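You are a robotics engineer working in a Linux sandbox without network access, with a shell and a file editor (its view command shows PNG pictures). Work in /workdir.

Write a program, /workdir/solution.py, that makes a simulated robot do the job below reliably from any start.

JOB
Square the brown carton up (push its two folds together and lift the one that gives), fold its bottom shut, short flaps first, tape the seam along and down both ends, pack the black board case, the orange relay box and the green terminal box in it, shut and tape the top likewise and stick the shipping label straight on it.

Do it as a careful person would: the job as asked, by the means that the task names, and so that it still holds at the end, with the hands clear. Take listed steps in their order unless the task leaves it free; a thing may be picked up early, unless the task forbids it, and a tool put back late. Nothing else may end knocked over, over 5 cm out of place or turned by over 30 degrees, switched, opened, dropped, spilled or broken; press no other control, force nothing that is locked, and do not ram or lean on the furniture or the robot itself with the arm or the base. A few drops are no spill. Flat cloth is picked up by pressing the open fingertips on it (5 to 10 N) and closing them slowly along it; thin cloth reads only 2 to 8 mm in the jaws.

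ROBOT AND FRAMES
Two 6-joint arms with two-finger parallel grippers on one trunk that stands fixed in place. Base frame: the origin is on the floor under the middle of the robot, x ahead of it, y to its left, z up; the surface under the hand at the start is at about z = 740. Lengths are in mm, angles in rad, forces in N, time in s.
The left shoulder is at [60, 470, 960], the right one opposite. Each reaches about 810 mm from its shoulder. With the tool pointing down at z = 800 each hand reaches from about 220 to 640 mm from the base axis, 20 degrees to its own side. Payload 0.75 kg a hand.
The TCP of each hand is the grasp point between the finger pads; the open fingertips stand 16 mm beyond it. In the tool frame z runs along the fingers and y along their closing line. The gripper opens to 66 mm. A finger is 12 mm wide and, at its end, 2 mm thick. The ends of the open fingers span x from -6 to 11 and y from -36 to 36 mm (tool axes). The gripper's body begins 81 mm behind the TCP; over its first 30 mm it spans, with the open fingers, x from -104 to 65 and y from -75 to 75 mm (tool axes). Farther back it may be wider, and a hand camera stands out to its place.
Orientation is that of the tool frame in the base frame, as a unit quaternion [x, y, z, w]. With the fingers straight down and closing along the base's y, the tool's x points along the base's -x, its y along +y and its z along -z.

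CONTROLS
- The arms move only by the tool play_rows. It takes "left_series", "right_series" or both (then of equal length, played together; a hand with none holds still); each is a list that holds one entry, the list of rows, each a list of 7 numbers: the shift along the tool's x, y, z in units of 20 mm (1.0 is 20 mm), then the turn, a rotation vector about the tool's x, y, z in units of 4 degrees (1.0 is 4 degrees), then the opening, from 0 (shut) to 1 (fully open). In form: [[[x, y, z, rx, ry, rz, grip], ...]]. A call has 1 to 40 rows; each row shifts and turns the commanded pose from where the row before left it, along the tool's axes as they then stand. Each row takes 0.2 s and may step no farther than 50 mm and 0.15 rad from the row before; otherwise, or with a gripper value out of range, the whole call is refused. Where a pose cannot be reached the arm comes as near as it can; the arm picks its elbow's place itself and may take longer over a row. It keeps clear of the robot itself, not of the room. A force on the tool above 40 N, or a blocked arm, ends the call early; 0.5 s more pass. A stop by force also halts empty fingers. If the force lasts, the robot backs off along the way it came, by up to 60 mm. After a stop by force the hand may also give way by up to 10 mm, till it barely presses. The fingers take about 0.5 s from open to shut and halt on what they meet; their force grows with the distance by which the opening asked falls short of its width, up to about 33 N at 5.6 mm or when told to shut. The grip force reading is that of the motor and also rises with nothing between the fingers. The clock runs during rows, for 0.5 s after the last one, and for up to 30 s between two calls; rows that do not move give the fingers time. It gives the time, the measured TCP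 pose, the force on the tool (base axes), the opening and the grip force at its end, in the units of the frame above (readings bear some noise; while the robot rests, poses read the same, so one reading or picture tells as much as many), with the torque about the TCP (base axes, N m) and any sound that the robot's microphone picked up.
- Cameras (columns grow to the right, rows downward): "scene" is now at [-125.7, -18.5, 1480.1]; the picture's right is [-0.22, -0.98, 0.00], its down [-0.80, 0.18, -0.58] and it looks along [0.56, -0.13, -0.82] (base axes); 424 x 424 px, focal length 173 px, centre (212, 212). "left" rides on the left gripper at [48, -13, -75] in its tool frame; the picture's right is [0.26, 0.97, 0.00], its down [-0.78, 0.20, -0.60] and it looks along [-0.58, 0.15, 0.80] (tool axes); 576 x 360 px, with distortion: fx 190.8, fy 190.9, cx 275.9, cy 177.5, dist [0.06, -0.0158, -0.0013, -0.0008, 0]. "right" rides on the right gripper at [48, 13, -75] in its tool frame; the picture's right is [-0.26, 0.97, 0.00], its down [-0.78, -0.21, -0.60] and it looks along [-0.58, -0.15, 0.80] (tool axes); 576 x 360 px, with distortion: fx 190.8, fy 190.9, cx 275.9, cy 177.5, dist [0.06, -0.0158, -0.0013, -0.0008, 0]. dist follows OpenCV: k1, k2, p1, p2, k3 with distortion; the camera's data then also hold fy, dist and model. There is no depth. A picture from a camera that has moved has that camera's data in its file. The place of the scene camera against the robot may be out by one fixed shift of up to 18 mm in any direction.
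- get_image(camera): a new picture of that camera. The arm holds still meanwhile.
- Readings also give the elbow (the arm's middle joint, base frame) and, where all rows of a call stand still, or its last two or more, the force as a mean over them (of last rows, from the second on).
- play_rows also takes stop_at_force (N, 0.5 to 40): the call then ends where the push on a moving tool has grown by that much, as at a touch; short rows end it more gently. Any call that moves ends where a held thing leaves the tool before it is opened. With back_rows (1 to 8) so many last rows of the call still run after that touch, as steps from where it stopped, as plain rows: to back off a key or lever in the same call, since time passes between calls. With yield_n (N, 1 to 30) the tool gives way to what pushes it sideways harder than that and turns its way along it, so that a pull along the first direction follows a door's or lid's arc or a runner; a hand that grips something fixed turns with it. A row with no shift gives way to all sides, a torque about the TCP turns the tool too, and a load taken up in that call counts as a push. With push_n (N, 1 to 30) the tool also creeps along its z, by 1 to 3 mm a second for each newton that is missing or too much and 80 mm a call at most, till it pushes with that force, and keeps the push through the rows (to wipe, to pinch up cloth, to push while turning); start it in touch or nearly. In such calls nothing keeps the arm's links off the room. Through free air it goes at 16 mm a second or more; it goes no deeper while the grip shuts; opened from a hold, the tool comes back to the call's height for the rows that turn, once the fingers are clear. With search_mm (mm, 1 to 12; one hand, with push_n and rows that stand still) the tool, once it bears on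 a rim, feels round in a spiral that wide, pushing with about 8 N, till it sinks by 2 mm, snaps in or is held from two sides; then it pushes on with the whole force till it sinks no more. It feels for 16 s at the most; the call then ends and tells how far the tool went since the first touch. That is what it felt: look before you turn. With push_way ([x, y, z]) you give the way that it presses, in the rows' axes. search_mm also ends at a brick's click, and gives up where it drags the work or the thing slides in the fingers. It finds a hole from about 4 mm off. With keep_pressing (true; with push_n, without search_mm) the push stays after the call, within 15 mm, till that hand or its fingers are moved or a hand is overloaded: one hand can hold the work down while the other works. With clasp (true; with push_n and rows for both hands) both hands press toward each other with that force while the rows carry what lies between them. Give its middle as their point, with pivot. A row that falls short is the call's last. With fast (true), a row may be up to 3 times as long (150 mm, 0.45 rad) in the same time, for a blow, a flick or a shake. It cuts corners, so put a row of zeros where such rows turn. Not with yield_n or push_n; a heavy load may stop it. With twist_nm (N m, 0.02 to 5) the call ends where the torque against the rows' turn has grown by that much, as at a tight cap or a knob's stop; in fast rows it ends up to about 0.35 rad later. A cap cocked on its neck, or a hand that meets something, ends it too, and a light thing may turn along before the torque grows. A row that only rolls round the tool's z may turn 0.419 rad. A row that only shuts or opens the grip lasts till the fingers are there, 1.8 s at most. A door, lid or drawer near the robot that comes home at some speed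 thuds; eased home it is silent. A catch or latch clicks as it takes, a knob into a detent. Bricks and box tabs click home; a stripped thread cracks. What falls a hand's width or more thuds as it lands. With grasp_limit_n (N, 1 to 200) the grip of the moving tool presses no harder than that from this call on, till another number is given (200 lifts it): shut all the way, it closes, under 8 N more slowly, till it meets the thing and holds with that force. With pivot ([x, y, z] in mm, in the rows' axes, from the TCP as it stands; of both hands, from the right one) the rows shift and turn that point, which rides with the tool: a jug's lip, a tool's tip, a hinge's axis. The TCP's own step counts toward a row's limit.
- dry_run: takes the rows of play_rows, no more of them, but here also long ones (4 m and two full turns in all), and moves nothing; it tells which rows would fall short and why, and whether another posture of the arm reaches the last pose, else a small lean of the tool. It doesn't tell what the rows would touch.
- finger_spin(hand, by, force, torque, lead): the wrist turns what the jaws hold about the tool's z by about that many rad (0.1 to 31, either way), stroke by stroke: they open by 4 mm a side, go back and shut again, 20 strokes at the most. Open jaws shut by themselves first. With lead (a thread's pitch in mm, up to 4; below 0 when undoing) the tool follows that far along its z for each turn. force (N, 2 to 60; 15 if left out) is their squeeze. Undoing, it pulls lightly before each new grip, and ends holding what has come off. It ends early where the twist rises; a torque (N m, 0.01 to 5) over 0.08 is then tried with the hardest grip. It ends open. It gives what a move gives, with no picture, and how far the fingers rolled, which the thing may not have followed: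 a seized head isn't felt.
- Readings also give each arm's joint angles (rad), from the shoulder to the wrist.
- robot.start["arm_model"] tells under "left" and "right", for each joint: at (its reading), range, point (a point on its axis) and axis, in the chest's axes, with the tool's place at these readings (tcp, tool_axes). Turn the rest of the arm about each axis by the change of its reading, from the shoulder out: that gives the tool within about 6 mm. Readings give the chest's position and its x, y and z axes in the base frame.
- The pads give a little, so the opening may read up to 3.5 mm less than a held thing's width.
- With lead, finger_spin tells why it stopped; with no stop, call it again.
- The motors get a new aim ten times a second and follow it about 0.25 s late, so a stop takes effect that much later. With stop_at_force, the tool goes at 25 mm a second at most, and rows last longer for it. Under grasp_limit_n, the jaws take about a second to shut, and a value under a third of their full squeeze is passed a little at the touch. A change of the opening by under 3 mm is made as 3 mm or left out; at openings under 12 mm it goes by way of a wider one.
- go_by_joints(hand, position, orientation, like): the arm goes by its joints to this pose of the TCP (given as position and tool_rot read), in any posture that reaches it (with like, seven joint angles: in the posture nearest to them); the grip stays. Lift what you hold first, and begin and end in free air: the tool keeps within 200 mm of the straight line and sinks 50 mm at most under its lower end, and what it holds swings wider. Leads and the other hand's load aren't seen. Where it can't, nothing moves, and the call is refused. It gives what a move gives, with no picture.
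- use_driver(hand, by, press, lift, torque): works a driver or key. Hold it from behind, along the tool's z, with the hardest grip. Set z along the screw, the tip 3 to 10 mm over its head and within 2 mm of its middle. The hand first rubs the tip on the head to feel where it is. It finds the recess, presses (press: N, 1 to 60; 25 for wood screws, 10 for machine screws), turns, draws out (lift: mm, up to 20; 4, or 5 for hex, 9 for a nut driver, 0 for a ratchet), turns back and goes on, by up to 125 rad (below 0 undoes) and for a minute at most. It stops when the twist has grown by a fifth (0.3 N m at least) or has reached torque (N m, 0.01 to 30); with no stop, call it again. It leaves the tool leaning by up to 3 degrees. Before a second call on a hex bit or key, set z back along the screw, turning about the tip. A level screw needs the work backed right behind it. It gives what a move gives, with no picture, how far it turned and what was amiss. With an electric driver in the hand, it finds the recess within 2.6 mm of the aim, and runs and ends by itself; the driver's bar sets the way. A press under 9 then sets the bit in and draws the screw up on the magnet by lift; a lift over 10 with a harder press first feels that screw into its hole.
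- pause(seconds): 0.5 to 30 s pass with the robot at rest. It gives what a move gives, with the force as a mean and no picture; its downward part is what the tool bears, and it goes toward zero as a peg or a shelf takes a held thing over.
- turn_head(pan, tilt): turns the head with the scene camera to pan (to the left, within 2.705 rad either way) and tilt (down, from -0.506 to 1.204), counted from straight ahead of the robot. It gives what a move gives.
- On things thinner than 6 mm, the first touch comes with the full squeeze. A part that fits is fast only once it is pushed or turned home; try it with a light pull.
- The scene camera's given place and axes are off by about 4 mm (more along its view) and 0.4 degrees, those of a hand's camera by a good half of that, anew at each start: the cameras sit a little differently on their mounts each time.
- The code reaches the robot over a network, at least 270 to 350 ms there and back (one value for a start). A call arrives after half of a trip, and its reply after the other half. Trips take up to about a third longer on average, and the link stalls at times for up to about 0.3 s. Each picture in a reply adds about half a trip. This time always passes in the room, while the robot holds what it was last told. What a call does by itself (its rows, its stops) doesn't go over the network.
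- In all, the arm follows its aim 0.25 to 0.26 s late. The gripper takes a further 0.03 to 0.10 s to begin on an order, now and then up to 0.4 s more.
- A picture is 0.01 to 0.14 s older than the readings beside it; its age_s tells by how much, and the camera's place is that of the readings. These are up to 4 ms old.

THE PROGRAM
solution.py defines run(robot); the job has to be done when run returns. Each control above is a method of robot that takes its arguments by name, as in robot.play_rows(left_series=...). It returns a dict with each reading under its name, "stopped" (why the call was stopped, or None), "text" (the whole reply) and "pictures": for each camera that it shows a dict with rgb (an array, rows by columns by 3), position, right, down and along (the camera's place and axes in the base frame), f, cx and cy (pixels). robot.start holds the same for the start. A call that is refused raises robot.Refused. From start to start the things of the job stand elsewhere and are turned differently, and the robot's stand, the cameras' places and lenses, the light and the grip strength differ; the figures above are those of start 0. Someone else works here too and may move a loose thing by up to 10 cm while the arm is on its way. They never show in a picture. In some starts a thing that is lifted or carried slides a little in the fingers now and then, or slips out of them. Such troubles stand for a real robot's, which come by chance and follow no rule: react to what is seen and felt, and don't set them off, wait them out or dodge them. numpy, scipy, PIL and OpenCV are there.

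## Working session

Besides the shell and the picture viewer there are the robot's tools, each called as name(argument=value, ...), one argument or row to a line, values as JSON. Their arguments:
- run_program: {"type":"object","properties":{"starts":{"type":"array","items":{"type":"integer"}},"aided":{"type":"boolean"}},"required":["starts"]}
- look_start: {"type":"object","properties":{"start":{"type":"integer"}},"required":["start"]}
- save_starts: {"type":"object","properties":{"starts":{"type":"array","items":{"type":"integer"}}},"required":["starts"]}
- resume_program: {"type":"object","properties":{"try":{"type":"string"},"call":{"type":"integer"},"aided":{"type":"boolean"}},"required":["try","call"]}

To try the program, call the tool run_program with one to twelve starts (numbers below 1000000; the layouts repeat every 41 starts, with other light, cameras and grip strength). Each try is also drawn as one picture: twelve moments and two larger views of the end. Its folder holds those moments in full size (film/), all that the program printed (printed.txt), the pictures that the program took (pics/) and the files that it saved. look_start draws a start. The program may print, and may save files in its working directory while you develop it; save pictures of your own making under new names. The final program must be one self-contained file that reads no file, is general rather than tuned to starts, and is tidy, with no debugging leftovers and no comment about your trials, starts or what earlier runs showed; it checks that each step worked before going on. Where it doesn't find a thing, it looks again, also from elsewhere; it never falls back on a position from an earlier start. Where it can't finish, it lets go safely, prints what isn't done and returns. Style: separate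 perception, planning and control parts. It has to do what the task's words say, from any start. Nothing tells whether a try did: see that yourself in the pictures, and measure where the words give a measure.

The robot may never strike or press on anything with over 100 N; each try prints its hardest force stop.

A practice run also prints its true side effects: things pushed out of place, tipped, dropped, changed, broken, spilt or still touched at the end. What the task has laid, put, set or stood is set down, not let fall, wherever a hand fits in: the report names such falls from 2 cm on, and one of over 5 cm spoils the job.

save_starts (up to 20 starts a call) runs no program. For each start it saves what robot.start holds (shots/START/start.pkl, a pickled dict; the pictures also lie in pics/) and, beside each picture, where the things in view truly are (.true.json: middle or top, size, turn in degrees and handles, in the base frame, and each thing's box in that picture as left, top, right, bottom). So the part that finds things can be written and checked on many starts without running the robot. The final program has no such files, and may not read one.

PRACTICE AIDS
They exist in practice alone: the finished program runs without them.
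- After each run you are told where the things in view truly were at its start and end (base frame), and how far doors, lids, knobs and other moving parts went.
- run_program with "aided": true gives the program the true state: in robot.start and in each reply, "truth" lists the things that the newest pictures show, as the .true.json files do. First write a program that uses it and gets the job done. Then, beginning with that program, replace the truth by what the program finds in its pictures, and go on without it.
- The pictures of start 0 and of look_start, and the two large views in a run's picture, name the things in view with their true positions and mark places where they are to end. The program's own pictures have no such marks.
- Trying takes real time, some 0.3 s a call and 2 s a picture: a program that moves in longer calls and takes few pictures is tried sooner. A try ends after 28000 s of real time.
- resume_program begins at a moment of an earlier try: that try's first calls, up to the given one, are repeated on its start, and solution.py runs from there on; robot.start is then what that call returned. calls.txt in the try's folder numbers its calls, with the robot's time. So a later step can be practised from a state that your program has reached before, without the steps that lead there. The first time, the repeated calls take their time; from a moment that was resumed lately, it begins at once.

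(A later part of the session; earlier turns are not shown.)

```bash
cd /workdir && cat src/carton.py src/things.py src/vision.py
```

```text
# ---------------------------------------------------------------- the carton
BENCH = 740.0                                  # height of the bench top
LENGTH, WIDTH, HEIGHT, BOARD, FLAP = 220.0, 150.0, 96.0, 3.2, 76.0
SUNK = 3.6                                     # a short flap's crease lies that much below a long flap's
FRONT, RIGHT, BACK, LEFT = range(4)
WALL_AXES = np.column_stack([-X, Z, Y])


class Carton:
    """The carton. Its pose lies in its middle: x to the right wall, y to the back wall, z to the upper flaps.

    angle is that of the front left corner. A flap's angle is 0 when open and 90 when shut."""

    def __init__(self, pose, angle=90.0, upper=(0, 0, 0, 0), lower=(0, 0, 0, 0)):
        self.pose, self.angle = pose, angle
        self.upper, self.lower = np.array(upper, float), np.array(lower, float)

    def at(self, pose):
        return Carton(pose, self.angle, self.upper, self.lower)

    def wall(self, side):
        """The middle of a wall: x along its creases, y to its upper flap, z inward."""
        middle = WIDTH / 2 * rot(Z, self.angle)[:, 0] if side in (FRONT, BACK) else LENGTH / 2 * X
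        heading = 180 * (side // 2) + self.angle * (side % 2)
        return self.pose @ Pose(middle if side in (RIGHT, BACK) else -middle, rot(Z, heading) @ WALL_AXES) @ Pose(-BOARD / 2 * Z)

    def flap(self, side, fold, end=1):
        """The middle of the crease of an upper flap (end 1) or a lower one (-1), with the wall's axes folded along."""
        return self.wall(side) @ Pose(end * (HEIGHT / 2 - SUNK * (side % 2)) * Y, rot(X, end * fold))

    def blocks(self):
        """The twelve panels: wall, upper flap and lower flap of each side."""
        blocks = []
        for side, span in enumerate((LENGTH, WIDTH) * 2):
            blocks.append((self.wall(side), vec(span / 2, HEIGHT / 2 - SUNK * (side % 2), BOARD / 2)))
            for end, folds in ((1, self.upper), (-1, self.lower)):
                blocks.append((self.flap(side, folds[side], end) @ Pose(end * FLAP / 2 * Y), vec(span / 2 - 3, FLAP / 2, BOARD / 2)))
        return blocks


def lying(x, y, yaw, angle=2.0):
    """The carton on its front wall, whose middle is at x, y; its bottom flaps are the upper ones."""
    return Carton(Pose((x, y, BENCH + BOARD), rot(Z, yaw) @ rot(X, 90)) @ Pose(WIDTH / 2 * rot(Z, angle)[:, 0]), angle)
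# ---------------------------------------------------------------- the other things
def block(low, high):
    low, high = np.array(low, float), np.array(high, float)
    return Pose((low + high) / 2), (high - low) / 2


def disc(x, y, radius, low, high, count=8):
    """Blocks that together make an upright cylinder."""
    half = vec(radius, radius * np.tan(np.pi / 2 / count), (high - low) / 2)
    return [(Pose((x, y, (low + high) / 2), rot(Z, 180 * k / count)), half) for k in range(count)]


class Shape:
    """A rigid thing: blocks by their paint, in a frame of its own whose origin lies on the bench when it rests."""

    def __init__(self, name, top, period, **parts):
        self.name, self.top, self.period, self.parts = name, top, period, parts

    def painted(self, pose):
        return {paint: [(pose @ place, half) for place, half in blocks] for paint, blocks in self.parts.items()}

    def blocks(self, pose):
        return sum(self.painted(pose).values(), [])


def small_box(name, paint, *size):
    half = vec(*size) / 2
    shape = Shape(name, size[2], 180, **{paint: [(Pose(half[2] * Z), half)]},
                  print=[(Pose(size[2] * Z), half * vec(0.86, 0.78, 0))])
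    shape.size = vec(*size)
    return shape


def resting(x, y, yaw):
    return Pose((x, y, BENCH), rot(Z, yaw))


def place_of(pose):
    """x, y and turn of a pose."""
    return vec(*pose.p[:2], np.degrees(np.arctan2(pose.R[1, 0], pose.R[0, 0])))


BOXES = (small_box("black board case", "black", 120, 54, 26), small_box("orange relay box", "orange", 82, 50, 34),
         small_box("green terminal box", "green", 72, 46, 30))
LABEL = vec(114, 76)
LABEL_ON_FEEDER = Pose((-26, 0, 75))           # x runs from the label's free end into the feeder
FEEDER = Shape("label feeder", 75, 360, black=[block((-59, -60, 0), (59, 60, 73))],
               white=[(LABEL_ON_FEEDER, vec(*LABEL / 2, 0))])
GUN = Shape("tape gun", 52, 360, steel=[block((-42, -42, 0), (110, -20, 3)), block((95, -63, 0), (154, -30, 3))],
            orange=disc(33, 9, 56, 5, 53) + disc(141, -50, 12, 5, 53, 4),
            blue=[block((-157, -28, 13), (-30, -6, 45))], hub=disc(33, 9, 36, 53, 54))
ROLLER = vec(141, -50, 29)                     # the middle of the gun's roller
# ---------------------------------------------------------------- perception: cameras, outlines and patterns
# For each paint: its colour; the mix of channels that is high on it; the least of that inside and the most outside;
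# and how bright what lies outside has to be for an edge to count.
PAINTS = {"card": ((150, 120, 80), (1, 0, -1), 15, 8, 60), "orange": ((190, 105, 30), (1, 0, -2), 25, 25, 45),
          "green": ((35, 125, 60), (-1, 2, -1), 45, 45, 45), "blue": ((30, 80, 140), (-1.6, 0, 1), 12, 12, 0),
          "black": ((30, 32, 36), (-0.3, -0.4, -0.3), -70, -50, 0), "white": ((225, 225, 215), (0.3, 0.3, 0.4), 130, 200, 0),
          "print": ((205, 205, 185),), "hub": ((50, 95, 150),), "steel": ((90, 95, 100),), "bench": ((125, 150, 162),)}
CORNERS = np.array(list(itertools.product((-1, 1), repeat=3)))
OPPONENTS = np.array([(0.25, 0.25, 0.25), (0.8, 0, -0.8), (-0.5, 1, -0.5)], np.float32).T


class View:
    """A picture and the camera that took it; hidden are blocks that may stand in its way."""

    def __init__(self, picture, mount=Pose(), arm=None, hidden=()):
        self.rgb = cv2.GaussianBlur(np.asarray(picture["rgb"], np.float32), (0, 0), 0.7)
        self.focal = vec(picture["f"], picture.get("fy", picture["f"]))
        self.centre = vec(picture["cx"], picture["cy"])
        self.dist = np.array(picture.get("dist", np.zeros(5)), float)
        self.given = Pose(picture["position"], axes(picture["along"], x=np.array(picture["right"], float)))
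        self.camera, self.pose, self.hidden = "scene", self.given @ mount, list(hidden)
        if arm is not None:
            self.camera, self.q_read = arm.hand, arm.q_read
            self.on_tool = tool_pose(arm.hand, arm.q_read).inv() @ self.given
            self.pose = self.calibrated(arm.zero, mount)

    def calibrated(self, zero, mount):
        if self.camera == "scene":
            return self.given @ mount
        return tool_pose(self.camera, self.q_read + zero) @ self.on_tool @ mount

    def project(self, points, pose=None):
        pose = pose or self.pose
        c = (points - pose.p) @ pose.R
        depth = np.maximum(c[..., 2], 1e-3)
        x, y = c[..., 0] / depth, c[..., 1] / depth
        k1, k2, p1, p2, k3 = self.dist
        r2 = np.minimum(x * x + y * y, 4.2)
        gain = 1 + r2 * (k1 + r2 * (k2 + r2 * k3))
        bent = np.stack([x * gain + 2 * p1 * x * y + p2 * (r2 + 2 * x * x),
                         y * gain + p1 * (r2 + 2 * y * y) + 2 * p2 * x * y], -1)
        return np.clip(self.centre + self.focal * bent, -1e4, 1e4)

    def sample(self, uv):
        """The colours at rows of pixels; black outside the picture."""
        uv = uv.astype(np.float32)
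        return cv2.remap(self.rgb, uv[..., 0], uv[..., 1], cv2.INTER_LINEAR)

    def colours(self, points):
        """The colours at these points, and which of them can be seen."""
        rgb = self.sample(self.project(points)[None])[0]
        return rgb, (rgb.max(1) > 35) & ~rays_hit(self.hidden, self.pose.p, points, 1)

    def from_above(self, height, low, high, scale):
        """The picture as a map of the bench, right for what lies at that height; and each cell's place."""
        x, y = np.meshgrid(np.arange(low[0], high[0], scale), np.arange(low[1], high[1], scale), indexing="ij")
        places = np.stack([x, y, np.full_like(x, height)], -1)
        return self.sample(self.project(places)), places


def rays_hit(blocks, eye, points, limit=np.inf):
    """Whether the rays from the eye through the points meet a block (pose, half size); limit 1 is at the point."""
    hit = np.zeros(len(points), bool)
    for pose, half in blocks:
        origin, way = (eye - pose.p) @ pose.R, (points - eye) @ pose.R
        way[np.abs(way) < 1e-9] = 1e-9
        a, b = (-half - 1e-3 - origin) / way, (half + 1e-3 - origin) / way
        enter, leave = np.minimum(a, b).max(1), np.maximum(a, b).min(1)
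        hit |= (enter < leave) & (enter < limit) & (leave > 0)
    return hit


class Outline:
    """Points on the outline of the blocks of one paint as an eye sees it, each tied to its block."""

    def __init__(self, painted, paint, eye, hidden, spacing):
        self.paint, blocks, found = paint, painted[paint], [np.zeros((0, 14))]
        for index, (pose, half) in enumerate(blocks):
            origin = (eye - pose.p) @ pose.R
            for a, side_b, side_c in itertools.product(range(3), (-1, 1), (-1, 1)):
                b, c = (a + 1) % 3, (a + 2) % 3
                sees_b, sees_c = side_b * origin[b] > half[b], side_c * origin[c] > half[c]
                if half[a] < spacing / 2 or sees_b == sees_c:
                    continue
                count = int(2 * half[a] / spacing)
                local = np.zeros((count, 3))
                local[:, a] = half[a] * ((2 * np.arange(count) + 1) / count - 1)
                local[:, b], local[:, c] = side_b * half[b], side_c * half[c]
                out = np.cross(np.eye(3)[a], local - origin)
                out *= (np.sign(side_b * out[:, b] + side_c * out[:, c]) / np.linalg.norm(out, axis=1))[:, None]
                shown = c if sees_b else b
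                rim = 2 * half[shown] * np.abs(out[:, shown]) * (half[shown] < 2)
                found.append(np.column_stack([np.full(count, index), local, pose @ local, out @ pose.R.T,
                                              np.tile(pose.R[:, a], (count, 1)), rim]))
        found = np.vstack(found)
        points, out = found[:, 4:7], found[:, 7:10]
        distance = np.linalg.norm(points - eye, axis=1)[:, None]
        before = hidden + [item for other in painted if other != paint for item in painted[other]]
        found = found[~(rays_hit(blocks, eye, points + 0.3 * out) | rays_hit(blocks, eye, points + 0.02 * distance * out)
                        | rays_hit(before, eye, points, 0.97))]
        self.index, self.local, self.points = found[:, 0].astype(int), found[:, 1:4], found[:, 4:7]
        self.out, self.along = found[:, 7:10], found[:, 10:13]
        self.rim = found[:, 13]                # how broad a board's cut edge shows beside the point

    def moved(self, painted):
        blocks = painted[self.paint]
        R, p = np.array([pose.R for pose, _ in blocks]), np.array([pose.p for pose, _ in blocks])
        return np.einsum("nij,nj->ni", R[self.index], self.local) + p[self.index]


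def find_edges(view, pose, outline, reach):
    """Near each outline point, the place where its paint ends: pixels, normals, which were found and which in view."""
    _, mix, inside, outside, lit = PAINTS[outline.paint]
    uv = view.project(outline.points, pose)
    tangent = view.project(outline.points + 0.5 * outline.along, pose) - uv
    normal = tangent[:, ::-1] * vec(-1, 1) / (np.linalg.norm(tangent, axis=1)[:, None] + 1e-9)
    normal *= np.sign(((view.project(outline.points + 0.5 * outline.out, pose) - uv) * normal).sum(1))[:, None]
    steps = np.arange(-reach - 3, reach + 3.01, 0.5)
    line = uv[:, None] + normal[:, None] * steps[None, :, None]
    rgb = view.sample(line)
    framed = ((line > 1) & (line < vec(*view.rgb.shape[1::-1]) - 2)).all(2)
    ink, value = np.where(framed, rgb @ vec(*mix), np.nan), rgb.mean(2)
    fall = np.nan_to_num(ink[:, :-4] - ink[:, 4:], nan=-1)
    fall[:, :4] = fall[:, -4:] = -1
    n, i = np.arange(len(uv)), np.clip(fall.argmax(1), 1, fall.shape[1] - 4)
    before, peak, after = fall[n, i - 1], fall[n, i], fall[n, i + 1]
    offset = steps[i + 2] + 0.25 * (before - after) / np.minimum(before - 2 * peak + after, -1e-6)
    inner, outer = np.maximum(i - 3, 0), i + 7
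    in_view = framed[:, len(steps) // 2] & ((outline.points - pose.p) @ pose.R[:, 2] > 20)
    found = (in_view & (peak > 12) & (before > 0) & (after > 0) & (ink[n, inner] > inside) & (ink[n, outer] < outside)
             & (value[n, outer] >= lit))
    return uv + normal * offset[:, None], normal, found, in_view


def fit_outline(views, model, guess, spread, reaches=(12, 8, 5, 3), cameras=None, spacing=6.0):
    """Fit model(parameters) -> painted blocks to the edges in the views; spread is how far each may be off the guess.

    Gives the parameters, their uncertainty and, for each view, how many outline points agree and how many are in view."""
    cameras = cameras or (lambda _: [view.pose for view in views])
    guess, spread, x = np.array(guess, float), np.array(spread, float), np.zeros(len(guess))
    for reach in reaches:
        painted, matches = model(guess + x * spread), []
        for number, (view, pose) in enumerate(zip(views, cameras(guess + x * spread))):
            for paint in (paint for paint in painted if len(PAINTS[paint]) > 1):
                outline = Outline(painted, paint, pose.p, view.hidden, spacing)
                if len(outline.points):
                    pixels = reach if view.camera != "scene" else max(2, reach / 3)
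                    uv, normal, found, in_view = find_edges(view, pose, outline, pixels)
                    blur = view.focal[0] * outline.rim / np.linalg.norm(outline.points - pose.p, axis=1)
                    matches.append((number, outline, uv, normal, found / (1 + 2 * blur), in_view))

        def misses(x):
            painted, poses = model(guess + x * spread), cameras(guess + x * spread)
            return [((views[number].project(outline.moved(painted), poses[number]) - uv) * normal).sum(1) * weight
                    for number, outline, uv, normal, weight, _ in matches] + [np.zeros(1)]

        scale = reach / 6
        for _ in range(3):
            miss = np.concatenate(misses(x))
            slopes = np.column_stack([np.concatenate(misses(x + 1e-3 * e)) - miss for e in np.eye(len(x))]) / 1e-3
            trust = 1 / (1 + (miss / scale) ** 2) / (1 + scale) ** 2
            information = slopes.T @ (trust[:, None] * slopes) + np.eye(len(x))
            x = x - np.linalg.solve(information, slopes.T @ (trust * miss) + x)
    counts = np.zeros((len(views), 2), int)
    for miss, (number, *_, weight, in_view) in zip(misses(x), matches):
        counts[number] += ((np.abs(miss) < 1.5 * weight) & (weight > 0)).sum(), in_view.sum()
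    return guess + x * spread, spread * np.sqrt(np.diag(np.linalg.inv(information))), counts


def draw_pattern(painted, eye, centre, scale):
    """The blocks as a map at the centre's height shows them to the eye, on a strip of bench; and where that is drawn."""
    spots = {paint: [eye[:2] + ((corners - eye) * ((centre[2] - eye[2]) / (corners[:, 2:] - eye[2])))[:, :2] - centre[:2]
                     for pose, half in blocks for corners in [pose @ (CORNERS * half)]] for paint, blocks in painted.items()}
    half = (np.abs(np.vstack(sum(spots.values(), []))).max(0) / scale).astype(int) + 5
    canvas = np.zeros((*(3 * (2 * half + 1)), 4), np.float32)
    canvas[..., :3] = PAINTS["bench"][0]
    for paint, hulls in spots.items():
        for spot in hulls:
            cells = np.round(16 * (3 * (spot / scale + half) + 1))[:, ::-1].astype(np.int32)
            cv2.fillConvexPoly(canvas, cv2.convexHull(cells), (*PAINTS[paint][0], 1), shift=4)
    canvas = cv2.GaussianBlur(cv2.resize(canvas, None, fx=1 / 3, fy=1 / 3, interpolation=cv2.INTER_AREA), (0, 0), 4 / scale)
    return canvas[..., :3] @ OPPONENTS, cv2.dilate(np.float32(canvas[..., 3] > 0.3), np.ones((7, 7))), half


def match_pattern(view, model, height, middle, spread, turns, scale):
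    """The place, within spread of the middle, and the turn at which model(x, y, turn) is likest to the view; and how like."""
    patterns = [draw_pattern(model(*middle, turn), view.pose.p, vec(*middle, height), scale) for turn in turns]
    border = np.max([half for *_, half in patterns], axis=0)
    cells = border + np.ceil(spread / scale).astype(int)
    image = view.from_above(height, middle - scale * cells, middle + scale * (cells + 0.5), scale)[0] @ OPPONENTS
    best = (None, -1.0)
    for turn, (pattern, mask, half) in zip(turns, patterns):
        (top, left), (bottom, right) = border - half, image.shape[:2] - border + half
        likeness = cv2.matchTemplate(image[top:bottom, left:right], pattern, cv2.TM_CCOEFF_NORMED, mask=mask)
        likeness[~(np.abs(likeness) <= 1)] = 0
        _, peak, _, (column, row) = cv2.minMaxLoc(likeness)
        if peak > best[1]:
            best = (np.r_[middle + scale * (vec(row, column) - cells + border), turn], peak)
    return best


def search(view, model, height, turns):
    """Where on the bench the view shows model(x, y, turn), and how like it that is (1 at the most)."""
    place, _ = match_pattern(view, model, height, vec(470, -200), vec(260, 620), turns, 5.0)
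    place, _ = match_pattern(view, model, height, place[:2], vec(24, 24), place[2] + np.arange(-12, 13, 4), 3.0)
    return match_pattern(view, model, height, place[:2], vec(6, 6), place[2] + np.arange(-4, 4.1, 1), 2.0)
```

```bash
cd /workdir && cat src/control.py src/see.py
```

```text
# ---------------------------------------------------------------- control
OPEN = 66.0                                    # the gripper's widest opening
SAG = np.radians(vec(0, 0.15, 0.125, 0.42, 0.1, 0))         # rad a joint gives per N m of the arm's weight
DRAG = np.radians(vec(0.09, 0.15, 0.35, 0.18, 0.2, 0.22))   # rad a joint trails its aim, by friction
LOAD_DRAG = np.radians(vec(0, 0.088, 0, 0, 0, 0))           # and that much more per N m
GIVE = np.radians(vec(0.75, 0.22, 0.14, 0.55, 0.3, 0))      # rad a joint gives per N m of a push
JOINT_PACE = vec(16, 16, 14, 9, 9, 8)                       # rows per rad
STRAIGHT = 0.2                                              # rad within which the wrist counts as straight


class Trouble(Exception):
    """A step did not work."""


class Arm:
    """One arm: where it truly is, and what must be commanded to bring it to a true pose."""

    def __init__(self, hand, reading):
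        self.hand = hand
        self.zero = np.zeros(6)        # true joint angles less the read ones
        self.mount = Pose()            # the hand camera's true pose in the frame given for it
        self.trim = np.zeros(6)        # learnt rest of the tracking error
        self.heading = np.zeros(6)     # the way each joint last went
        self.push = np.zeros(3)        # the force that the fingertips are to push with
        self.read(reading)
        self.opening = min(OPEN, self.gap)
        self.goal = self.q
        self.aim = Pose(self.pose_read.p + vec(1, 0, 7.5), axes(-Z, x=self.pose_read.R[:, 0]))

    def read(self, reading):
        self.q_read = np.delete(np.array(reading[self.hand + "_joint angles"], float), 2)
        self.pose_read = Pose(reading[self.hand + "_position"],
                              Rotation.from_quat(reading[self.hand + "_tool_rot"]).as_matrix())
        self.gap = reading[self.hand + "_finger_gap"]
        self.force = np.array(reading[self.hand + "_wrist_force"], float)

    def calibrate(self, zero, mount):
        self.goal = self.goal + zero - self.zero
        self.zero, self.mount = zero, mount

    @property
    def q(self):
        return self.q_read + self.zero

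    @property
    def pose(self):
        return tool_pose(self.hand, self.q)

    @property
    def target(self):
        return tool_pose(self.hand, self.goal)

    def command(self, q, push):
        """Take q as the next goal, pushing with that force there, and give the pose to command for it."""
        self.heading = np.clip(self.heading + (q - self.goal) / np.radians(0.15), -1, 1)
        self.goal, self.push = q, push
        torques = weight_torques(self.hand, q)
        lead = (DRAG + LOAD_DRAG * np.abs(torques)) * self.heading - SAG * torques - self.trim
        lead += GIVE * joint_torques(self.hand, q, [(5, self.target @ (12 * Z), push)])
        return tool_pose(self.hand, q - self.zero + lead)

    def learn(self):
        """Take the present miss into the trim, so that the next command makes it good."""
        miss = self.q - self.goal
        large = np.abs(miss) > np.radians(0.07)
        self.trim = np.clip(self.trim + miss * large, -0.06, 0.06)
        self.heading = np.where(large, -np.sign(miss), self.heading)

    def resume(self):
        """After a stop the robot aims where it stands."""
        self.aim, self.goal = self.pose_read, self.q
        self.heading, self.push = np.zeros(6), np.zeros(3)


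class Rig:
    """The robot: both arms and the cameras."""

    def __init__(self, robot):
        self.robot = robot
        self.arms = {hand: Arm(hand, robot.start) for hand in HANDS}
        self.left, self.right = self.arms["left"], self.arms["right"]

    def call(self, name, **arguments):
        reply = getattr(self.robot, name)(**arguments)
        if "left_position" in reply:
            for arm in self.arms.values():
                arm.read(reply)
        return reply

    def play(self, paths, rest=0, ease=True, **options):
        """Run equally long lists of (joint angles, opening, push), a row each. Gives False if stopped on the way."""
        aims = {hand: [(self.arms[hand].command(q, push), opening) for q, opening, push in path]
                for hand, path in paths.items()}
        rows = {hand: [] for hand in paths}
        steps = list(zip(*aims.values()))
        for step in steps:
            gaps = [self.arms[hand].aim.gap(pose) for hand, (pose, _) in zip(aims, step)]
            size = max(max(mm / 48, degrees / 8.2) for mm, degrees in gaps)
            shares = [1 / left for left in range(int(size) + 1, 0, -1)]
            if ease and step is steps[-1] and size > 0.03:
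                shares[-1:] = [0.55, 0.67, 1]
            for hand, (pose, opening) in zip(aims, step):
                arm = self.arms[hand]
                for share in shares:
                    via = arm.aim.toward(pose, share)
                    shift = arm.aim.inv() @ via
                    rows[hand].append(np.r_[shift.p / 20, rotvec(shift.R) / np.radians(4), opening / OPEN].tolist())
                    arm.aim, arm.opening = via, opening
        for hand in rows:
            rows[hand] += [[0.0] * 6 + [self.arms[hand].opening / OPEN]] * rest
        for first in range(0, len(rows[hand]), 40):
            reply = self.call("play_rows", **{hand + "_series": [rows[hand][first:first + 40]] for hand in rows},
                              **options)
            if reply["stopped"] or "short by" in reply["text"]:
                for hand in rows:
                    self.arms[hand].resume()
                return False
        return True

    def move(self, left=None, right=None, pace=20, turn=5, rest=0, **options):
        """Go in straight lines through waypoints, at most pace mm and turn degrees a row.

        A waypoint is a pose, an opening, a force to push with, or a tuple of these; what it leaves out stays."""
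        ways = {hand: way if isinstance(way, list) else [way]
                for hand, way in zip(HANDS, (left, right)) if way is not None}
        now = {hand: (self.arms[hand].goal, self.arms[hand].opening, self.arms[hand].push) for hand in ways}
        paths = {hand: [] for hand in ways}
        for i in range(max(map(len, ways.values()))):
            ends, size = {}, 0
            for hand, way in ways.items():
                q, opening, push = now[hand]
                start = pose = tool_pose(hand, q)
                point = way[min(i, len(way) - 1)]
                for item in point if isinstance(point, tuple) else (point,):
                    if isinstance(item, Pose):
                        pose = item
                    elif np.ndim(item):
                        push = item
                    else:
                        opening = float(np.clip(item, 0, OPEN))
                mm, degrees = start.gap(pose)
                size = max(size, mm / pace, degrees / turn, np.linalg.norm(push - now[hand][2]) / 3)
                ends[hand] = (start, pose, opening, push)
            count = int(size - 1e-3) + 1
            for hand, (start, pose, opening, push) in ends.items():
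                q, _, before = now[hand]
                for share in np.arange(1, count + 1) / count:
                    q = solve_arm(hand, start.toward(pose, share), q)
                    if joint_room(q) < 0:
                        raise Trouble("the %s arm cannot reach %s" % (hand, pose.p.round()))
                    paths[hand].append((q, opening, before + share * (push - before)))
                now[hand] = paths[hand][-1]
        return self.play(paths, rest, **options)

    def swing(self, left=None, right=None, rest=0):
        """Go by the joints through lists of joint angles."""
        paths = {}
        for hand, way in zip(HANDS, (left, right)):
            if way is not None:
                arm, paths[hand] = self.arms[hand], []
                for a, b in zip([arm.goal] + way, way):
                    count = int(np.abs((b - a) * JOINT_PACE).max()) + 1
                    paths[hand] += [(a + (b - a) * k / count, arm.opening, np.zeros(3)) for k in range(1, count + 1)]
        length = max(map(len, paths.values()))
        return self.play({hand: path + path[-1:] * (length - len(path)) for hand, path in paths.items()}, rest)

    def cross(self, hand, way):
        """Go by the joints through a list of joint angles; past a straight wrist, which rows cannot pass, by go_by_joints."""
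        arm, ahead = self.arms[hand], []
        for a, b in zip([arm.goal] + way, way):
            bends = vec(a[4], b[4]) - arm.zero[4]
            if bends.max() > -STRAIGHT and bends.min() < STRAIGHT:
                enter, leave = np.sort(np.clip((vec(-STRAIGHT, STRAIGHT) - bends[0]) / (bends[1] - bends[0] + 1e-9), 0, 1))
                ahead += [a + enter * (b - a)] * int(enter > 0)
                if ahead and not self.swing(**{hand: ahead}):
                    return False
                q = a + leave * (b - a)
                arm.aim = arm.command(q, np.zeros(3))
                self.call("go_by_joints", hand=hand, position=arm.aim.p.tolist(), like=np.insert(q - arm.zero, 2, 0).tolist(),
                          orientation=Rotation.from_matrix(arm.aim.R).as_quat().tolist())
                ahead = [b] * int(leave < 1)
            else:
                ahead.append(b)
        return not ahead or self.swing(**{hand: ahead})

    def settle(self, *hands, within=1.5):
        """Make good what the soft joints fall short of the goal; only in free air."""
        for _ in range(3):
            gaps = {hand: self.arms[hand].pose.gap(self.arms[hand].target) for hand in hands}
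            off = [self.arms[hand] for hand, (mm, degrees) in gaps.items() if mm > within or degrees > within / 2]
            if not off:
                break
            for arm in off:
                arm.learn()
            self.play({arm.hand: [(arm.goal, arm.opening, arm.push)] for arm in off})

    def look(self, camera):
        picture = self.call("get_image", camera=camera)["pictures"][camera]
        return View(picture, self.arms.get(camera))
# ---------------------------------------------------------------- perception: the things on the bench
ZERO_SPREAD = np.radians(vec(2, 2, 2, 4, 3, 3))
MOUNT_SPREAD = vec(2.3, 2.3, 4, 0.25, 0.25, 0.25)


def small_pose(x):
    return Pose(x[:3], from_rotvec(np.radians(x[3:])))


def card_score(rgb):
    """+1 for the colour of card, 0 for what is too dark to tell, -1 for other colours."""
    r, g, b = np.moveaxis(rgb + 1, -1, 0)
    card = (b / r > 0.36) & (b / r < 0.8) & (g / r > 0.68) & (g / r < 0.95)
    return np.where(rgb.max(-1) < 55, 0, np.where(card, 1, -1)).astype(np.float32)


def find_flat_carton(view):
    """x, y and turn of the flat carton, roughly; None if it isn't seen."""
    scale = 4.0
    rgb, places = view.from_above(BENCH + 10, scale)
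    score, best = card_score(rgb), (0.0, None)
    centre = vec(score.shape[1], score.shape[0]) / 2
    for yaw in np.arange(-180, 0, 2.0):
        to_map = cv2.getRotationMatrix2D(tuple(centre), 90 + yaw, 1.0)
        turned = cv2.warpAffine(score, to_map, (score.shape[1], score.shape[1]), flags=cv2.WARP_INVERSE_MAP | cv2.INTER_LINEAR)
        mean = cv2.blur(turned, (int(370 / scale) | 1, int(246 / scale) | 1), borderType=cv2.BORDER_CONSTANT)
        _, top, _, spot = cv2.minMaxLoc(mean)
        if top > best[0]:
            column, row = to_map @ vec(*spot, 1)
            middle = places[0, 0] + scale * vec(row, column, 0)
            best = (top, np.r_[(middle - 75 * rot(Z, yaw) @ X)[:2], yaw])
    return best[1] if best[0] > 0.6 else None


def calibrate_arms(views, flat, known=None):
    """Joint zeros and camera mounts of both arms, and the flat carton's place, from hand pictures of it."""
    guess = np.r_[flat, np.zeros(24)]
    spread = np.r_[15, 15, 3, ZERO_SPREAD, MOUNT_SPREAD, ZERO_SPREAD, MOUNT_SPREAD]
    part = lambda p, hand: (p[3:9], small_pose(p[9:15])) if hand == "left" else (p[15:21], small_pose(p[21:27]))
    cameras = lambda p: [view.calibrated(*part(p, view.hand)) for view in views]
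    p, doubt, agree = fit_outline(views, lambda p: lying(*p[:3]).blocks(), guess, spread, cameras,
                                  (36, 28, 20, 14, 10, 6, 4, 3), known)
    return p, doubt, agree, {hand: part(p, hand) for hand in HANDS}
```

```bash
cd /workdir && cat src/plan.py src/dev.py src/replay.py mk
```

```text
# ---------------------------------------------------------------- planning: room for the arms
def block(low, high):
    low, high = np.array(low, float), np.array(high, float)
    return Pose((low + high) / 2), (high - low) / 2


def _grid(*ranges):
    return np.array(list(itertools.product(*(np.linspace(*r) for r in ranges))))


BENCH_BLOCK = block((200, -1500, 600), (1100, 600, BENCH))
PLATE_BLOCK = block((-200, -640, 770), (180, 640, 835))
FINGER_POINTS = np.vstack([_grid((-back, fore, 2), (0, thick, 2), (z, z, 1)) for z, back, fore, thick in
                           ((16, 4, 8, 2), (-4, 11, 15, 8), (-24, 18, 22, 14), (-45, 25, 30, 20), (-68, 25, 28, 24))])
PALM_POINTS = np.vstack([_grid((-20, 20, 2), (-75, 75, 7), (-81, -105, 2)), _grid((45, 68, 2), (-28, 28, 3), (-72, -95, 2)),
                         _grid((-104, -40, 3), (-25, 25, 2), (-90, -150, 3)), _grid((-32, 32, 2), (-32, 32, 2), (-130, -220, 4))])
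CAMERA = {hand: Pose((48, 13 * s, -75), axes(vec(-0.58, -0.15 * s, 0.8), x=vec(-0.26 * s, 0.97, 0)))
          for hand, s in SENSE.items()}


def hand_points(opening, fingers=True):
    """Points on the hand's skin, in the tool frame."""
    finger = FINGER_POINTS + opening / 2 * Y
    return np.vstack([PALM_POINTS, finger, finger * vec(1, -1, 1)]) if fingers else PALM_POINTS


def arm_points(hand, q, skin):
    """Points on the hand, given in the tool frame, and along the forearm; and the girth of each."""
    elbow, wrist, tool = arm_chain(hand, q)
    forearm = elbow + np.linspace(0, 1, 7)[:, None] * (wrist - elbow)
    return np.vstack([tool @ skin, forearm]), np.r_[np.zeros(len(skin)), np.full(7, 38.0)]


def distances(points, blocks):
    """How far each point is from each block; below zero inside it."""
    R, p, half = (np.array(part) for part in zip(*((pose.R, pose.p, half) for pose, half in blocks)))
    beyond = np.abs((points[None] - p[:, None]) @ R) - half[:, None]
    return np.linalg.norm(np.maximum(beyond, 0), axis=2) + np.minimum(beyond.max(2), 0)


def arm_blocks(hand, q):
    """Blocks that hold a whole arm."""
    elbow, wrist, tool = arm_chain(hand, q)
    blocks = [(tool @ pose, half) for pose, half in (block((-25, -58, -81), (30, 58, 16)), block((-20, -75, -105), (68, 75, -72)),
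                                                     block((-104, -32, -225), (32, 32, -90)))]
    for a, b in ((SHOULDER[hand], elbow), (elbow, wrist)):
        blocks.append((Pose((a + b) / 2, axes(b - a, x=vec(0.6, 0.7, 0.1))), vec(38, 38, np.linalg.norm(b - a) / 2 + 20)))
    return blocks


def clearances(hand, q, skin, blocks):
    points, girth = arm_points(hand, q, skin)
    return (distances(points, blocks) - girth).min(1)


def clearance(hand, q, skin, blocks):
    return clearances(hand, q, skin, blocks).min()


def find_route(hand, start, end, skin, blocks, margin=25.0):
    """Joint angles to go through from start to end, clear of the blocks; nearer only close to either end."""
    if OLD_ROUTE(): near = [min(margin, clearance(hand, q, skin, blocks) - 3) for q in (start, end)]
    else: near = [clearances(hand, q, skin, blocks) - 3 for q in (start, end)]
    ends = [tool_pose(hand, q).p for q in (start, end)]

    def clear(a, b):
        count = int(np.abs((b - a) * JOINT_PACE).max() * 1.5) + 2
        for t in np.random.default_rng(0).permutation(np.linspace(0, 1, count)):
            q = a + t * (b - a)
            place = tool_pose(hand, q).p
            need = np.minimum(margin, np.minimum(*(least + 0.1 * np.linalg.norm(place - p) for least, p in zip(near, ends))))
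            if (clearances(hand, q, skin, blocks) < need).any():
                return False
        return True

    if clear(start, end):
        return [end]
    random = np.random.default_rng(1)

    def nearby(q):
        for _ in range(30):
            pose = tool_pose(hand, q + random.normal(size=6) * random.uniform(0, 0.3)).backed(random.uniform(0, 100))
            via = solve_arm(hand, pose.shifted(random.uniform(0, 200) * Z), q)
            if joint_room(via) > 0.1:
                return via
        return q

    cost = lambda way: sum(np.linalg.norm((b - a) * JOINT_PACE) for a, b in zip([start] + way, way))
    ways = [[nearby(start + random.uniform() * (end - start)), end] for _ in range(80)]
    ways += [[nearby(start), nearby(end), end] for _ in range(300)]
    for way in sorted(ways, key=cost):
        if all(clear(a, b) for a, b in zip([start] + way, way)):
            return way
    raise Trouble("no clear way for the %s arm" % hand)


def usable(q, room=0.1):
    return joint_room(q) > room and q[4] > room + 0.05


def posture(hand, pose):
    """The joint angles for a pose with the wrist bent the usual way, or None."""
    q = solve_arm(hand, pose)
    if q is not None and q[4] < 0:
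        q[3:] = wrap(q[3] + np.pi, 2 * np.pi), -q[4], wrap(q[5] + np.pi, 2 * np.pi)
    return q


def finger_blocks(tool, opening=OPEN):
    return [(tool @ Pose((2, side * (opening / 2 + 12), -36)), vec(22, 12, 52)) for side in (-1, 1)]


def in_sight(hand, tool, points, opening=OPEN):
    """Which points a hand's camera sees past its own fingers."""
    camera = tool @ CAMERA[hand]
    c = camera.inv() @ points
    framed = (np.abs(c[:, 0]) < 1.2 * c[:, 2]) & (np.abs(c[:, 1]) < 0.8 * c[:, 2])
    return framed & ~rays_hit(finger_blocks(tool, opening), camera.p, points, 1)


def calibration_postures(hand, start, blank, obstacles, count=8):
    """Postures from which the flat carton tells most about the joints' zeros and the camera's mount."""
    rim = blank @ np.array([(s, v, 5) for s in np.linspace(-110, 260, 7) for v in (-124, 124)]
                           + [(s, v, 5) for s in (-110, 260) for v in (-80, -27, 27, 80)])
    across = np.array([blank.R[:, 1]] * 14 + [blank.R[:, 0]] * 8)
    random, options = np.random.default_rng(2), []
    for _ in range(6000):
        eye = blank @ vec(75, 0, 0) + random.uniform((-220, -300, 170), (150, 420, 380))
        sight = blank @ vec(75, 0, 0) + random.normal(size=3) * vec(50, 50, 0) - eye
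        tool = Pose(eye, axes(sight, x=random.normal(size=3))) @ CAMERA[hand].inv()
        q = posture(hand, tool)
        if not usable(q, 0.25) or abs(q[3]) > 2 or abs(q[5]) > 2.5:
            continue
        seen = in_sight(hand, tool, rim)
        if seen.sum() < 13 or clearance(hand, q, hand_points(OPEN), obstacles) < 50:
            continue

        def bearings(x):
            c = (tool_pose(hand, q + x[:6] * ZERO_SPREAD) @ CAMERA[hand] @ small_pose(x[6:] * MOUNT_SPREAD)).inv() @ (
                rim[seen] + np.array([0 * across[seen], across[seen]]))
            return 190 * c[..., :2] / c[..., 2:]

        at, beside = bearings(np.zeros(12))
        normal = (beside - at) / np.linalg.norm(beside - at, axis=1)[:, None]
        slopes = np.column_stack([((bearings(1e-3 * e)[0] - at) * normal).sum(1) for e in np.eye(12)]) / 1e-3
        options.append((q, slopes.T @ slopes))
        if len(options) == 150:
            break
    if len(options) < count:
        raise Trouble("the %s hand cannot look at the carton" % hand)
    information, chosen = np.eye(12), []
    for _ in range(count):
        q, gain = options.pop(int(np.argmax([np.linalg.slogdet(information + gain)[1] for _, gain in options])))
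        information = information + gain
        chosen.append(q)
    tour = [start]
    while chosen:
        tour.append(chosen.pop(int(np.argmin([np.abs((q - tour[-1]) * JOINT_PACE).max() for q in chosen]))))
    return tour[1:]


def follow(hand, poses, first=None):
    """Joint angles along a list of poses, for each way of holding the wrist, and the room (rad) that each leaves."""
    fine = [poses[0]] + [a.toward(b, share) for a, b in zip(poses, poses[1:])
                         for count in [int(max(a.gap(b)[0] / 40, a.gap(b)[1] / 8)) + 1]
                         for share in np.arange(1, count + 1) / count]
    options = []
    for near in [first] if first is not None else (vec(0, 0, 0, 0, 1, 0), vec(0, 0, 0, np.pi, -1, np.pi)):
        path = [solve_arm(hand, fine[0], near)]
        if path[0] is not None and first is None:
            if path[0][4] * near[4] < 0:
                path[0][3:] = path[0][3] + np.pi, -path[0][4], path[0][5] + np.pi
            path[0][[3, 5]] = wrap(path[0][[3, 5]], 2 * np.pi)
        for pose in fine[1:]:
            if path[-1] is not None:
                path.append(solve_arm(hand, pose, path[-1]))
        room = min(map(joint_room, path))
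        if room > 0:
            room = min(room, min(abs(q[4]) for q in path) - 0.1)
        options.append((room, path))
    return max(options, key=lambda option: option[0])


def viewpoint(hand, start, points, eye, blocks, opening=OPEN, skin=None):
    """A posture, clear of the blocks, whose camera shows the points from near that eye; None if there is none."""
    random, best = np.random.default_rng(3), (np.inf, None)
    skin = hand_points(opening) if skin is None else skin
    for spread in np.linspace(0, 110, 1500):
        offset = random.normal(size=3) * spread
        sight = unit(points.mean(0) - eye - offset) + random.normal(size=3) * 0.25
        tool = Pose(eye + offset, axes(sight, x=random.normal(size=3))) @ CAMERA[hand].inv()
        q = posture(hand, tool)
        if not usable(q, 0.15):
            continue
        cost = np.linalg.norm(offset) + 2 * np.abs((q - start) * JOINT_PACE).max()
        if cost < best[0]:
            cost += 400 * (1 - in_sight(hand, tool, points, opening).mean())
            if cost < best[0] and clearance(hand, q, skin, blocks) > 30:
                best = (cost, q)
    return best[1]
import json, pickle, os, time, glob
np.set_printoptions(precision=1,suppress=True,linewidth=200)
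LOG=open('log.txt','w'); RECF=open('recs.pkl','wb')
def log(*a): print(*a,file=LOG,flush=True)
I_=lambda v:'('+' '.join('%.0f'%x for x in v)+')'
_Rig=Rig
class Rig(_Rig):
    quiet=False
    def __init__(s,robot):
        s.T={}; s.said={}; s.last=robot.start; s.seen=set(); s.note(robot.start); s.tag=''; _Rig.__init__(s,robot)
    @property
    def n(s): return s.robot.n
    def note(s,r):
        for t in r.get('truth') or []: s.T[t['name']]=t
        s.seen={t['name'] for t in r.get('truth') or []}
    def state(s):
        o=''
        for n in sorted(s.seen):
            t=s.T[n]
            if 'now' in t and n not in('brown carton back wall','brown carton right wall') and abs(t['now']-s.said.get(n,0))>(.7 if 'wall' in n else 1.5): s.said[n]=t['now']; o+=' '+''.join(w[0] for w in n.split()[2:-1]).upper()+('w=%.1f' if 'wall' in n else '=%.0f')%t['now']
        for n in ('brown carton','blue tape gun'):
            if n in s.seen:
                t=s.T[n]; d=' |%s %s y%d t%s'%(n.split()[-1],I_(t['centre']),t['yaw'],t.get('tilt'))
                v=np.r_[t['centre'],t['yaw'],t.get('tilt',0)]
                if np.abs(v-s.said.get(n,0)).max()>1.5 and not (n=='blue tape gun' and 20<s.right.gap<24): o+=d; s.said[n]=v
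        return o
    def call(s,name,**kw):
        r=_Rig.call(s,name,**kw); s.note(r)
        if name=='get_image':
            c=kw['camera']; rec=dict(n=s.n,cam=c,tag=s.tag,pic=r['pictures'][c],truth=r.get('truth'),last={k:v for k,v in s.last.items() if k not in ('pictures','truth','text')})
            if c!='scene': a=s.arms[c]; rec['cal']=(a.zero,a.mount.p,a.mount.R)
            rec['q']={h:a.q for h,a in s.arms.items()}
            pickle.dump(rec,RECF); RECF.flush(); s.tag=''
            if not s.quiet: log('#%d pic'%s.n,c,rec['tag'])
            return r
        s.last=r
        extra=[l for l in r['text'].split('\n') if not l.startswith(('time_s','left_','right_','chest','head','left joints','right joints','stops so far','stopped in'))]
        o='#%d'%s.n
        for h,a in s.arms.items():
            if h+'_series' in kw or kw.get('hand')==h:
                m=a.pose; o+=' %s%s e%s%.0f F%s'%(h[0].upper(),I_(m.p),I_(m.p-a.target.p),m.gap(a.target)[1],I_(a.force))+(' g%.1f'%a.gap if 0.3<a.gap<65 else '')
        if not s.quiet or extra or r['stopped']: log(o,s.state(),*[e[:200] for e in extra],(r['stopped'] or '')[:70])
        return r
    strict=True
    def play(s,*a,**k):
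        ok=_Rig.play(s,*a,**k)
        if not ok and s.strict and 'stop_at_force' not in k and s.n>s.robot.call: raise Trouble('stopped')
        return ok
    def pic(s,*cams,tag=''):
        for c in cams: s.tag=tag; v=s.look(c)
        return v
    def travel(s,h,pose,blocks=(),skin=None,margin=25,rest=0):
        a=s.arms[h]; q=pose if isinstance(pose,np.ndarray) else posture(h,pose); o=s.arms['left' if h=='right' else 'right']
        if joint_room(q)<0: raise Trouble('unreachable %s %s'%(h,q))
        globals()['OLD_ROUTE']=lambda:s.n<152
        way=find_route(h,a.goal,q,hand_points(a.opening) if skin is None else skin,[BENCH_BLOCK,PLATE_BLOCK,*arm_blocks(o.hand,o.goal),*blocks],margin)
        return s.swing(**{h:way},rest=rest) if s.n<152 else s.cross(h,way)
def look_pose(h,eye,target,down): return Pose(eye,axes(np.asarray(target,float)-eye,y=down))@CAMERA[h].inv()
def tip(p,z,x=None,y=None,at=(2,0,16)):
    R=axes(z,x=x,y=y); return Pose(p-R@vec(*at),R)
def carton_true(b):
    """frame inside the front wall (x to right fold, y to top flaps, z inward) and opening angle"""
    T=b.T; c=vec(*T['brown carton']['centre']); A=[];Bv=[]
    for n,v in (('front bottom flap',-X),('front top flap',X),('back bottom flap',X),('back top flap',-X),('left wall',-Y),('back wall',-Y)):
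        n='brown carton '+n
        if n in b.seen: A.append(v); Bv.append(T[n]['axis'])
    R=Rotation.align_vectors(Bv,A)[0].as_matrix()
    return Pose(c+1.6*R[:,2],R),T['brown carton left wall']['now']
def box_true(b):
    F,th=carton_true(b); return Pose(F@vec(75*np.cos(np.radians(th)),0,75*np.sin(np.radians(th))),F.R),th
def gun_true(b,guess):
    from scipy.optimize import least_squares
    t=b.T['blue tape gun']; c=vec(*t['centre']); h=vec(*t['handles'][0])-c
    def f(w):
        R=from_rotvec(w)@guess
        return np.r_[R@vec(-93.7,-16.4,0)-h,(np.degrees(np.arccos(np.clip(R[2,2],-1,1)))-t['tilt'])*1.5,w*.3]
    return Pose(c,from_rotvec(least_squares(f,np.zeros(3)).x)@guess)
PARK=vec(-.1,-.55,1.5,0,1.5,0)
HIGH=[block((200,-1500,600),(1100,600,820)),block((620,-500,700),(900,100,1010))]
def calibrate(b,cache=True):
    key='/workdir/cal/%s.pkl'%'_'.join('%.0f'%x for x in b.robot.start['left_position']+b.robot.start['right_position'])
    if cache and os.path.exists(key):
        p=pickle.load(open(key,'rb'))
        for h,o in (('left',3),('right',15)): b.arms[h].calibrate(p[o:o+6],small_pose(p[o+6:o+12]))
        return p
    b.quiet=True
    b.swing(left=[PARK],right=[PARK]); flat=find_flat_carton(b.look('scene')); views=[]
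    for h in HANDS:
        for q in calibration_postures(h,b.arms[h].goal,Pose((*flat[:2],743.2),rot(Z,flat[2])),HIGH+[PLATE_BLOCK]):
            b.travel(h,q,HIGH,margin=45,rest=1); views.append(b.look(h))
        b.travel(h,PARK,HIGH,margin=45)
    t=time.time(); p,doubt,agree,parts=calibrate_arms(views,flat)
    log('flat',flat,p[:3],b.T.get('brown carton'),agree,time.time()-t)
    for h,o in (('left',3),('right',15)): log(h,np.degrees(p[o:o+6]).round(2).tolist(),p[o+6:o+12].round(2).tolist(),'sd',np.degrees(doubt[o:o+6]).round(2).tolist(),doubt[o+6:o+9]); b.arms[h].calibrate(*parts[h])
    try: pickle.dump(p,open(key,'wb'))
    except OSError as e: log(e)
    b.quiet=False
    return p
def felt(a):
    """force the arm exerts, from the joints' give"""
    J=np.array([joint_torques(a.hand,a.goal,[(5,a.target@(12*Z),e)]) for e in np.eye(3)]).T
    A=GIVE[:,None]*J; w=1/np.array([.1,.2,.2,.3,.3,1])
    return a.push+np.linalg.lstsq(A*w[:,None],(a.goal-a.q)*w,rcond=None)[0]
def carton_blocks(F,th=90): return Carton(F@Pose((75*np.cos(np.radians(th)),0,75*np.sin(np.radians(th))),rot(X,90)),th).blocks()
def true_carton(b,d,flipped=False,show=True):
    B,th=box_true(b); g=lambda e,ss:[b.T.get('brown carton %s %s flap'%(s,e),{}).get('now',0) for s in ss]
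    K=B.shifted(d)@Pose(R=rot(X,90))
    if flipped: ss=('back','right','front','left'); c=Carton(K@Pose(R=rot(X,180)),180-th,g('top',ss),g('bottom',ss))
    else: ss=('front','right','back','left'); c=Carton(K,th,g('bottom',ss),g('top',ss))
    if show: log('carton',c.pose.p,np.degrees(rotvec(c.pose.R)),'%.1f'%c.angle,c.upper,c.lower)
    return c
def level(c,z):
    return c.at(Pose((*c.pose.p[:2],z),axes(Z,x=c.pose.R[:,0])))
def peek(b,h,points,eye,blocks,tag=''):
    a=b.arms[h]; o=b.arms['left' if h=='right' else 'right']
    q=viewpoint(h,a.goal,np.atleast_2d(points),eye,[BENCH_BLOCK,PLATE_BLOCK,*arm_blocks(o.hand,o.goal),*blocks],a.opening)
    if q is None: return log('no viewpoint')
    try: b.travel(h,q,blocks,rest=1)
    except Trouble as e: return log(e)
    return b.pic(h,tag=tag)
def dry(b): return globals().get('DRY') and b.robot.n>=b.robot.call
import pickle, glob, os, json
class Replay:
    """dev only: records replies; replays the first calls of an earlier try"""
    def __init__(s,robot,run=None,call=0):
        s.robot=robot; s.n=0; s.call=call; s.old=[]; s.out=open('calls.pkl','wb') if robot is not None else open(os.devnull,'wb')
        s.Refused=robot.Refused if robot is not None else RuntimeError
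        if run:
            f=open(glob.glob('/workdir/runs/%s*/calls.pkl'%run)[0],'rb')
            try:
                while len(s.old)<=call: s.old.append(pickle.load(f))
            except EOFError: pass
            s.start=s.old[0][2]
        else: s.start=robot.start
        pickle.dump(('start',{},s.start),s.out); s.out.flush(); s.warned=False
    def __getattr__(s,name):
        def f(**kw):
            if s.n<s.call:
                if s.n+1>=len(s.old): raise SystemExit('end of record')
                n0,k0,r=s.old[s.n+1]
                if n0!=name: raise SystemExit('replay: call %d is %s, was %s'%(s.n+1,name,n0))
                if not s.warned and name=='play_rows':
                    for k in kw:
                        if k.endswith('series') and (k not in k0 or np.shape(kw[k])!=np.shape(k0[k]) or np.abs(np.array(kw[k])-k0[k]).max()>.02): print('replay differs from call',s.n+1); s.warned=True; break
                kw=k0
            elif s.robot is None: raise SystemExit('end of record')
            else: r=getattr(s.robot,name)(**kw)
            s.n+=1; pickle.dump((name,kw,r),s.out); s.out.flush()
            return r
        return f
#!/bin/bash
# mk exp.py [run call]
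cd /workdir; (for f in $(cat src/ORDER) replay dev; do cat src/$f.py; echo; echo; done; cat "$1"; echo; echo "_run=run"; if [ -n "$2" ]; then echo "def run(robot): _run(Replay(robot,'$2',$3))"; else echo "def run(robot): _run(Replay(robot))"; fi) > solution.py; python3 -m py_compile solution.py; date +%T
```

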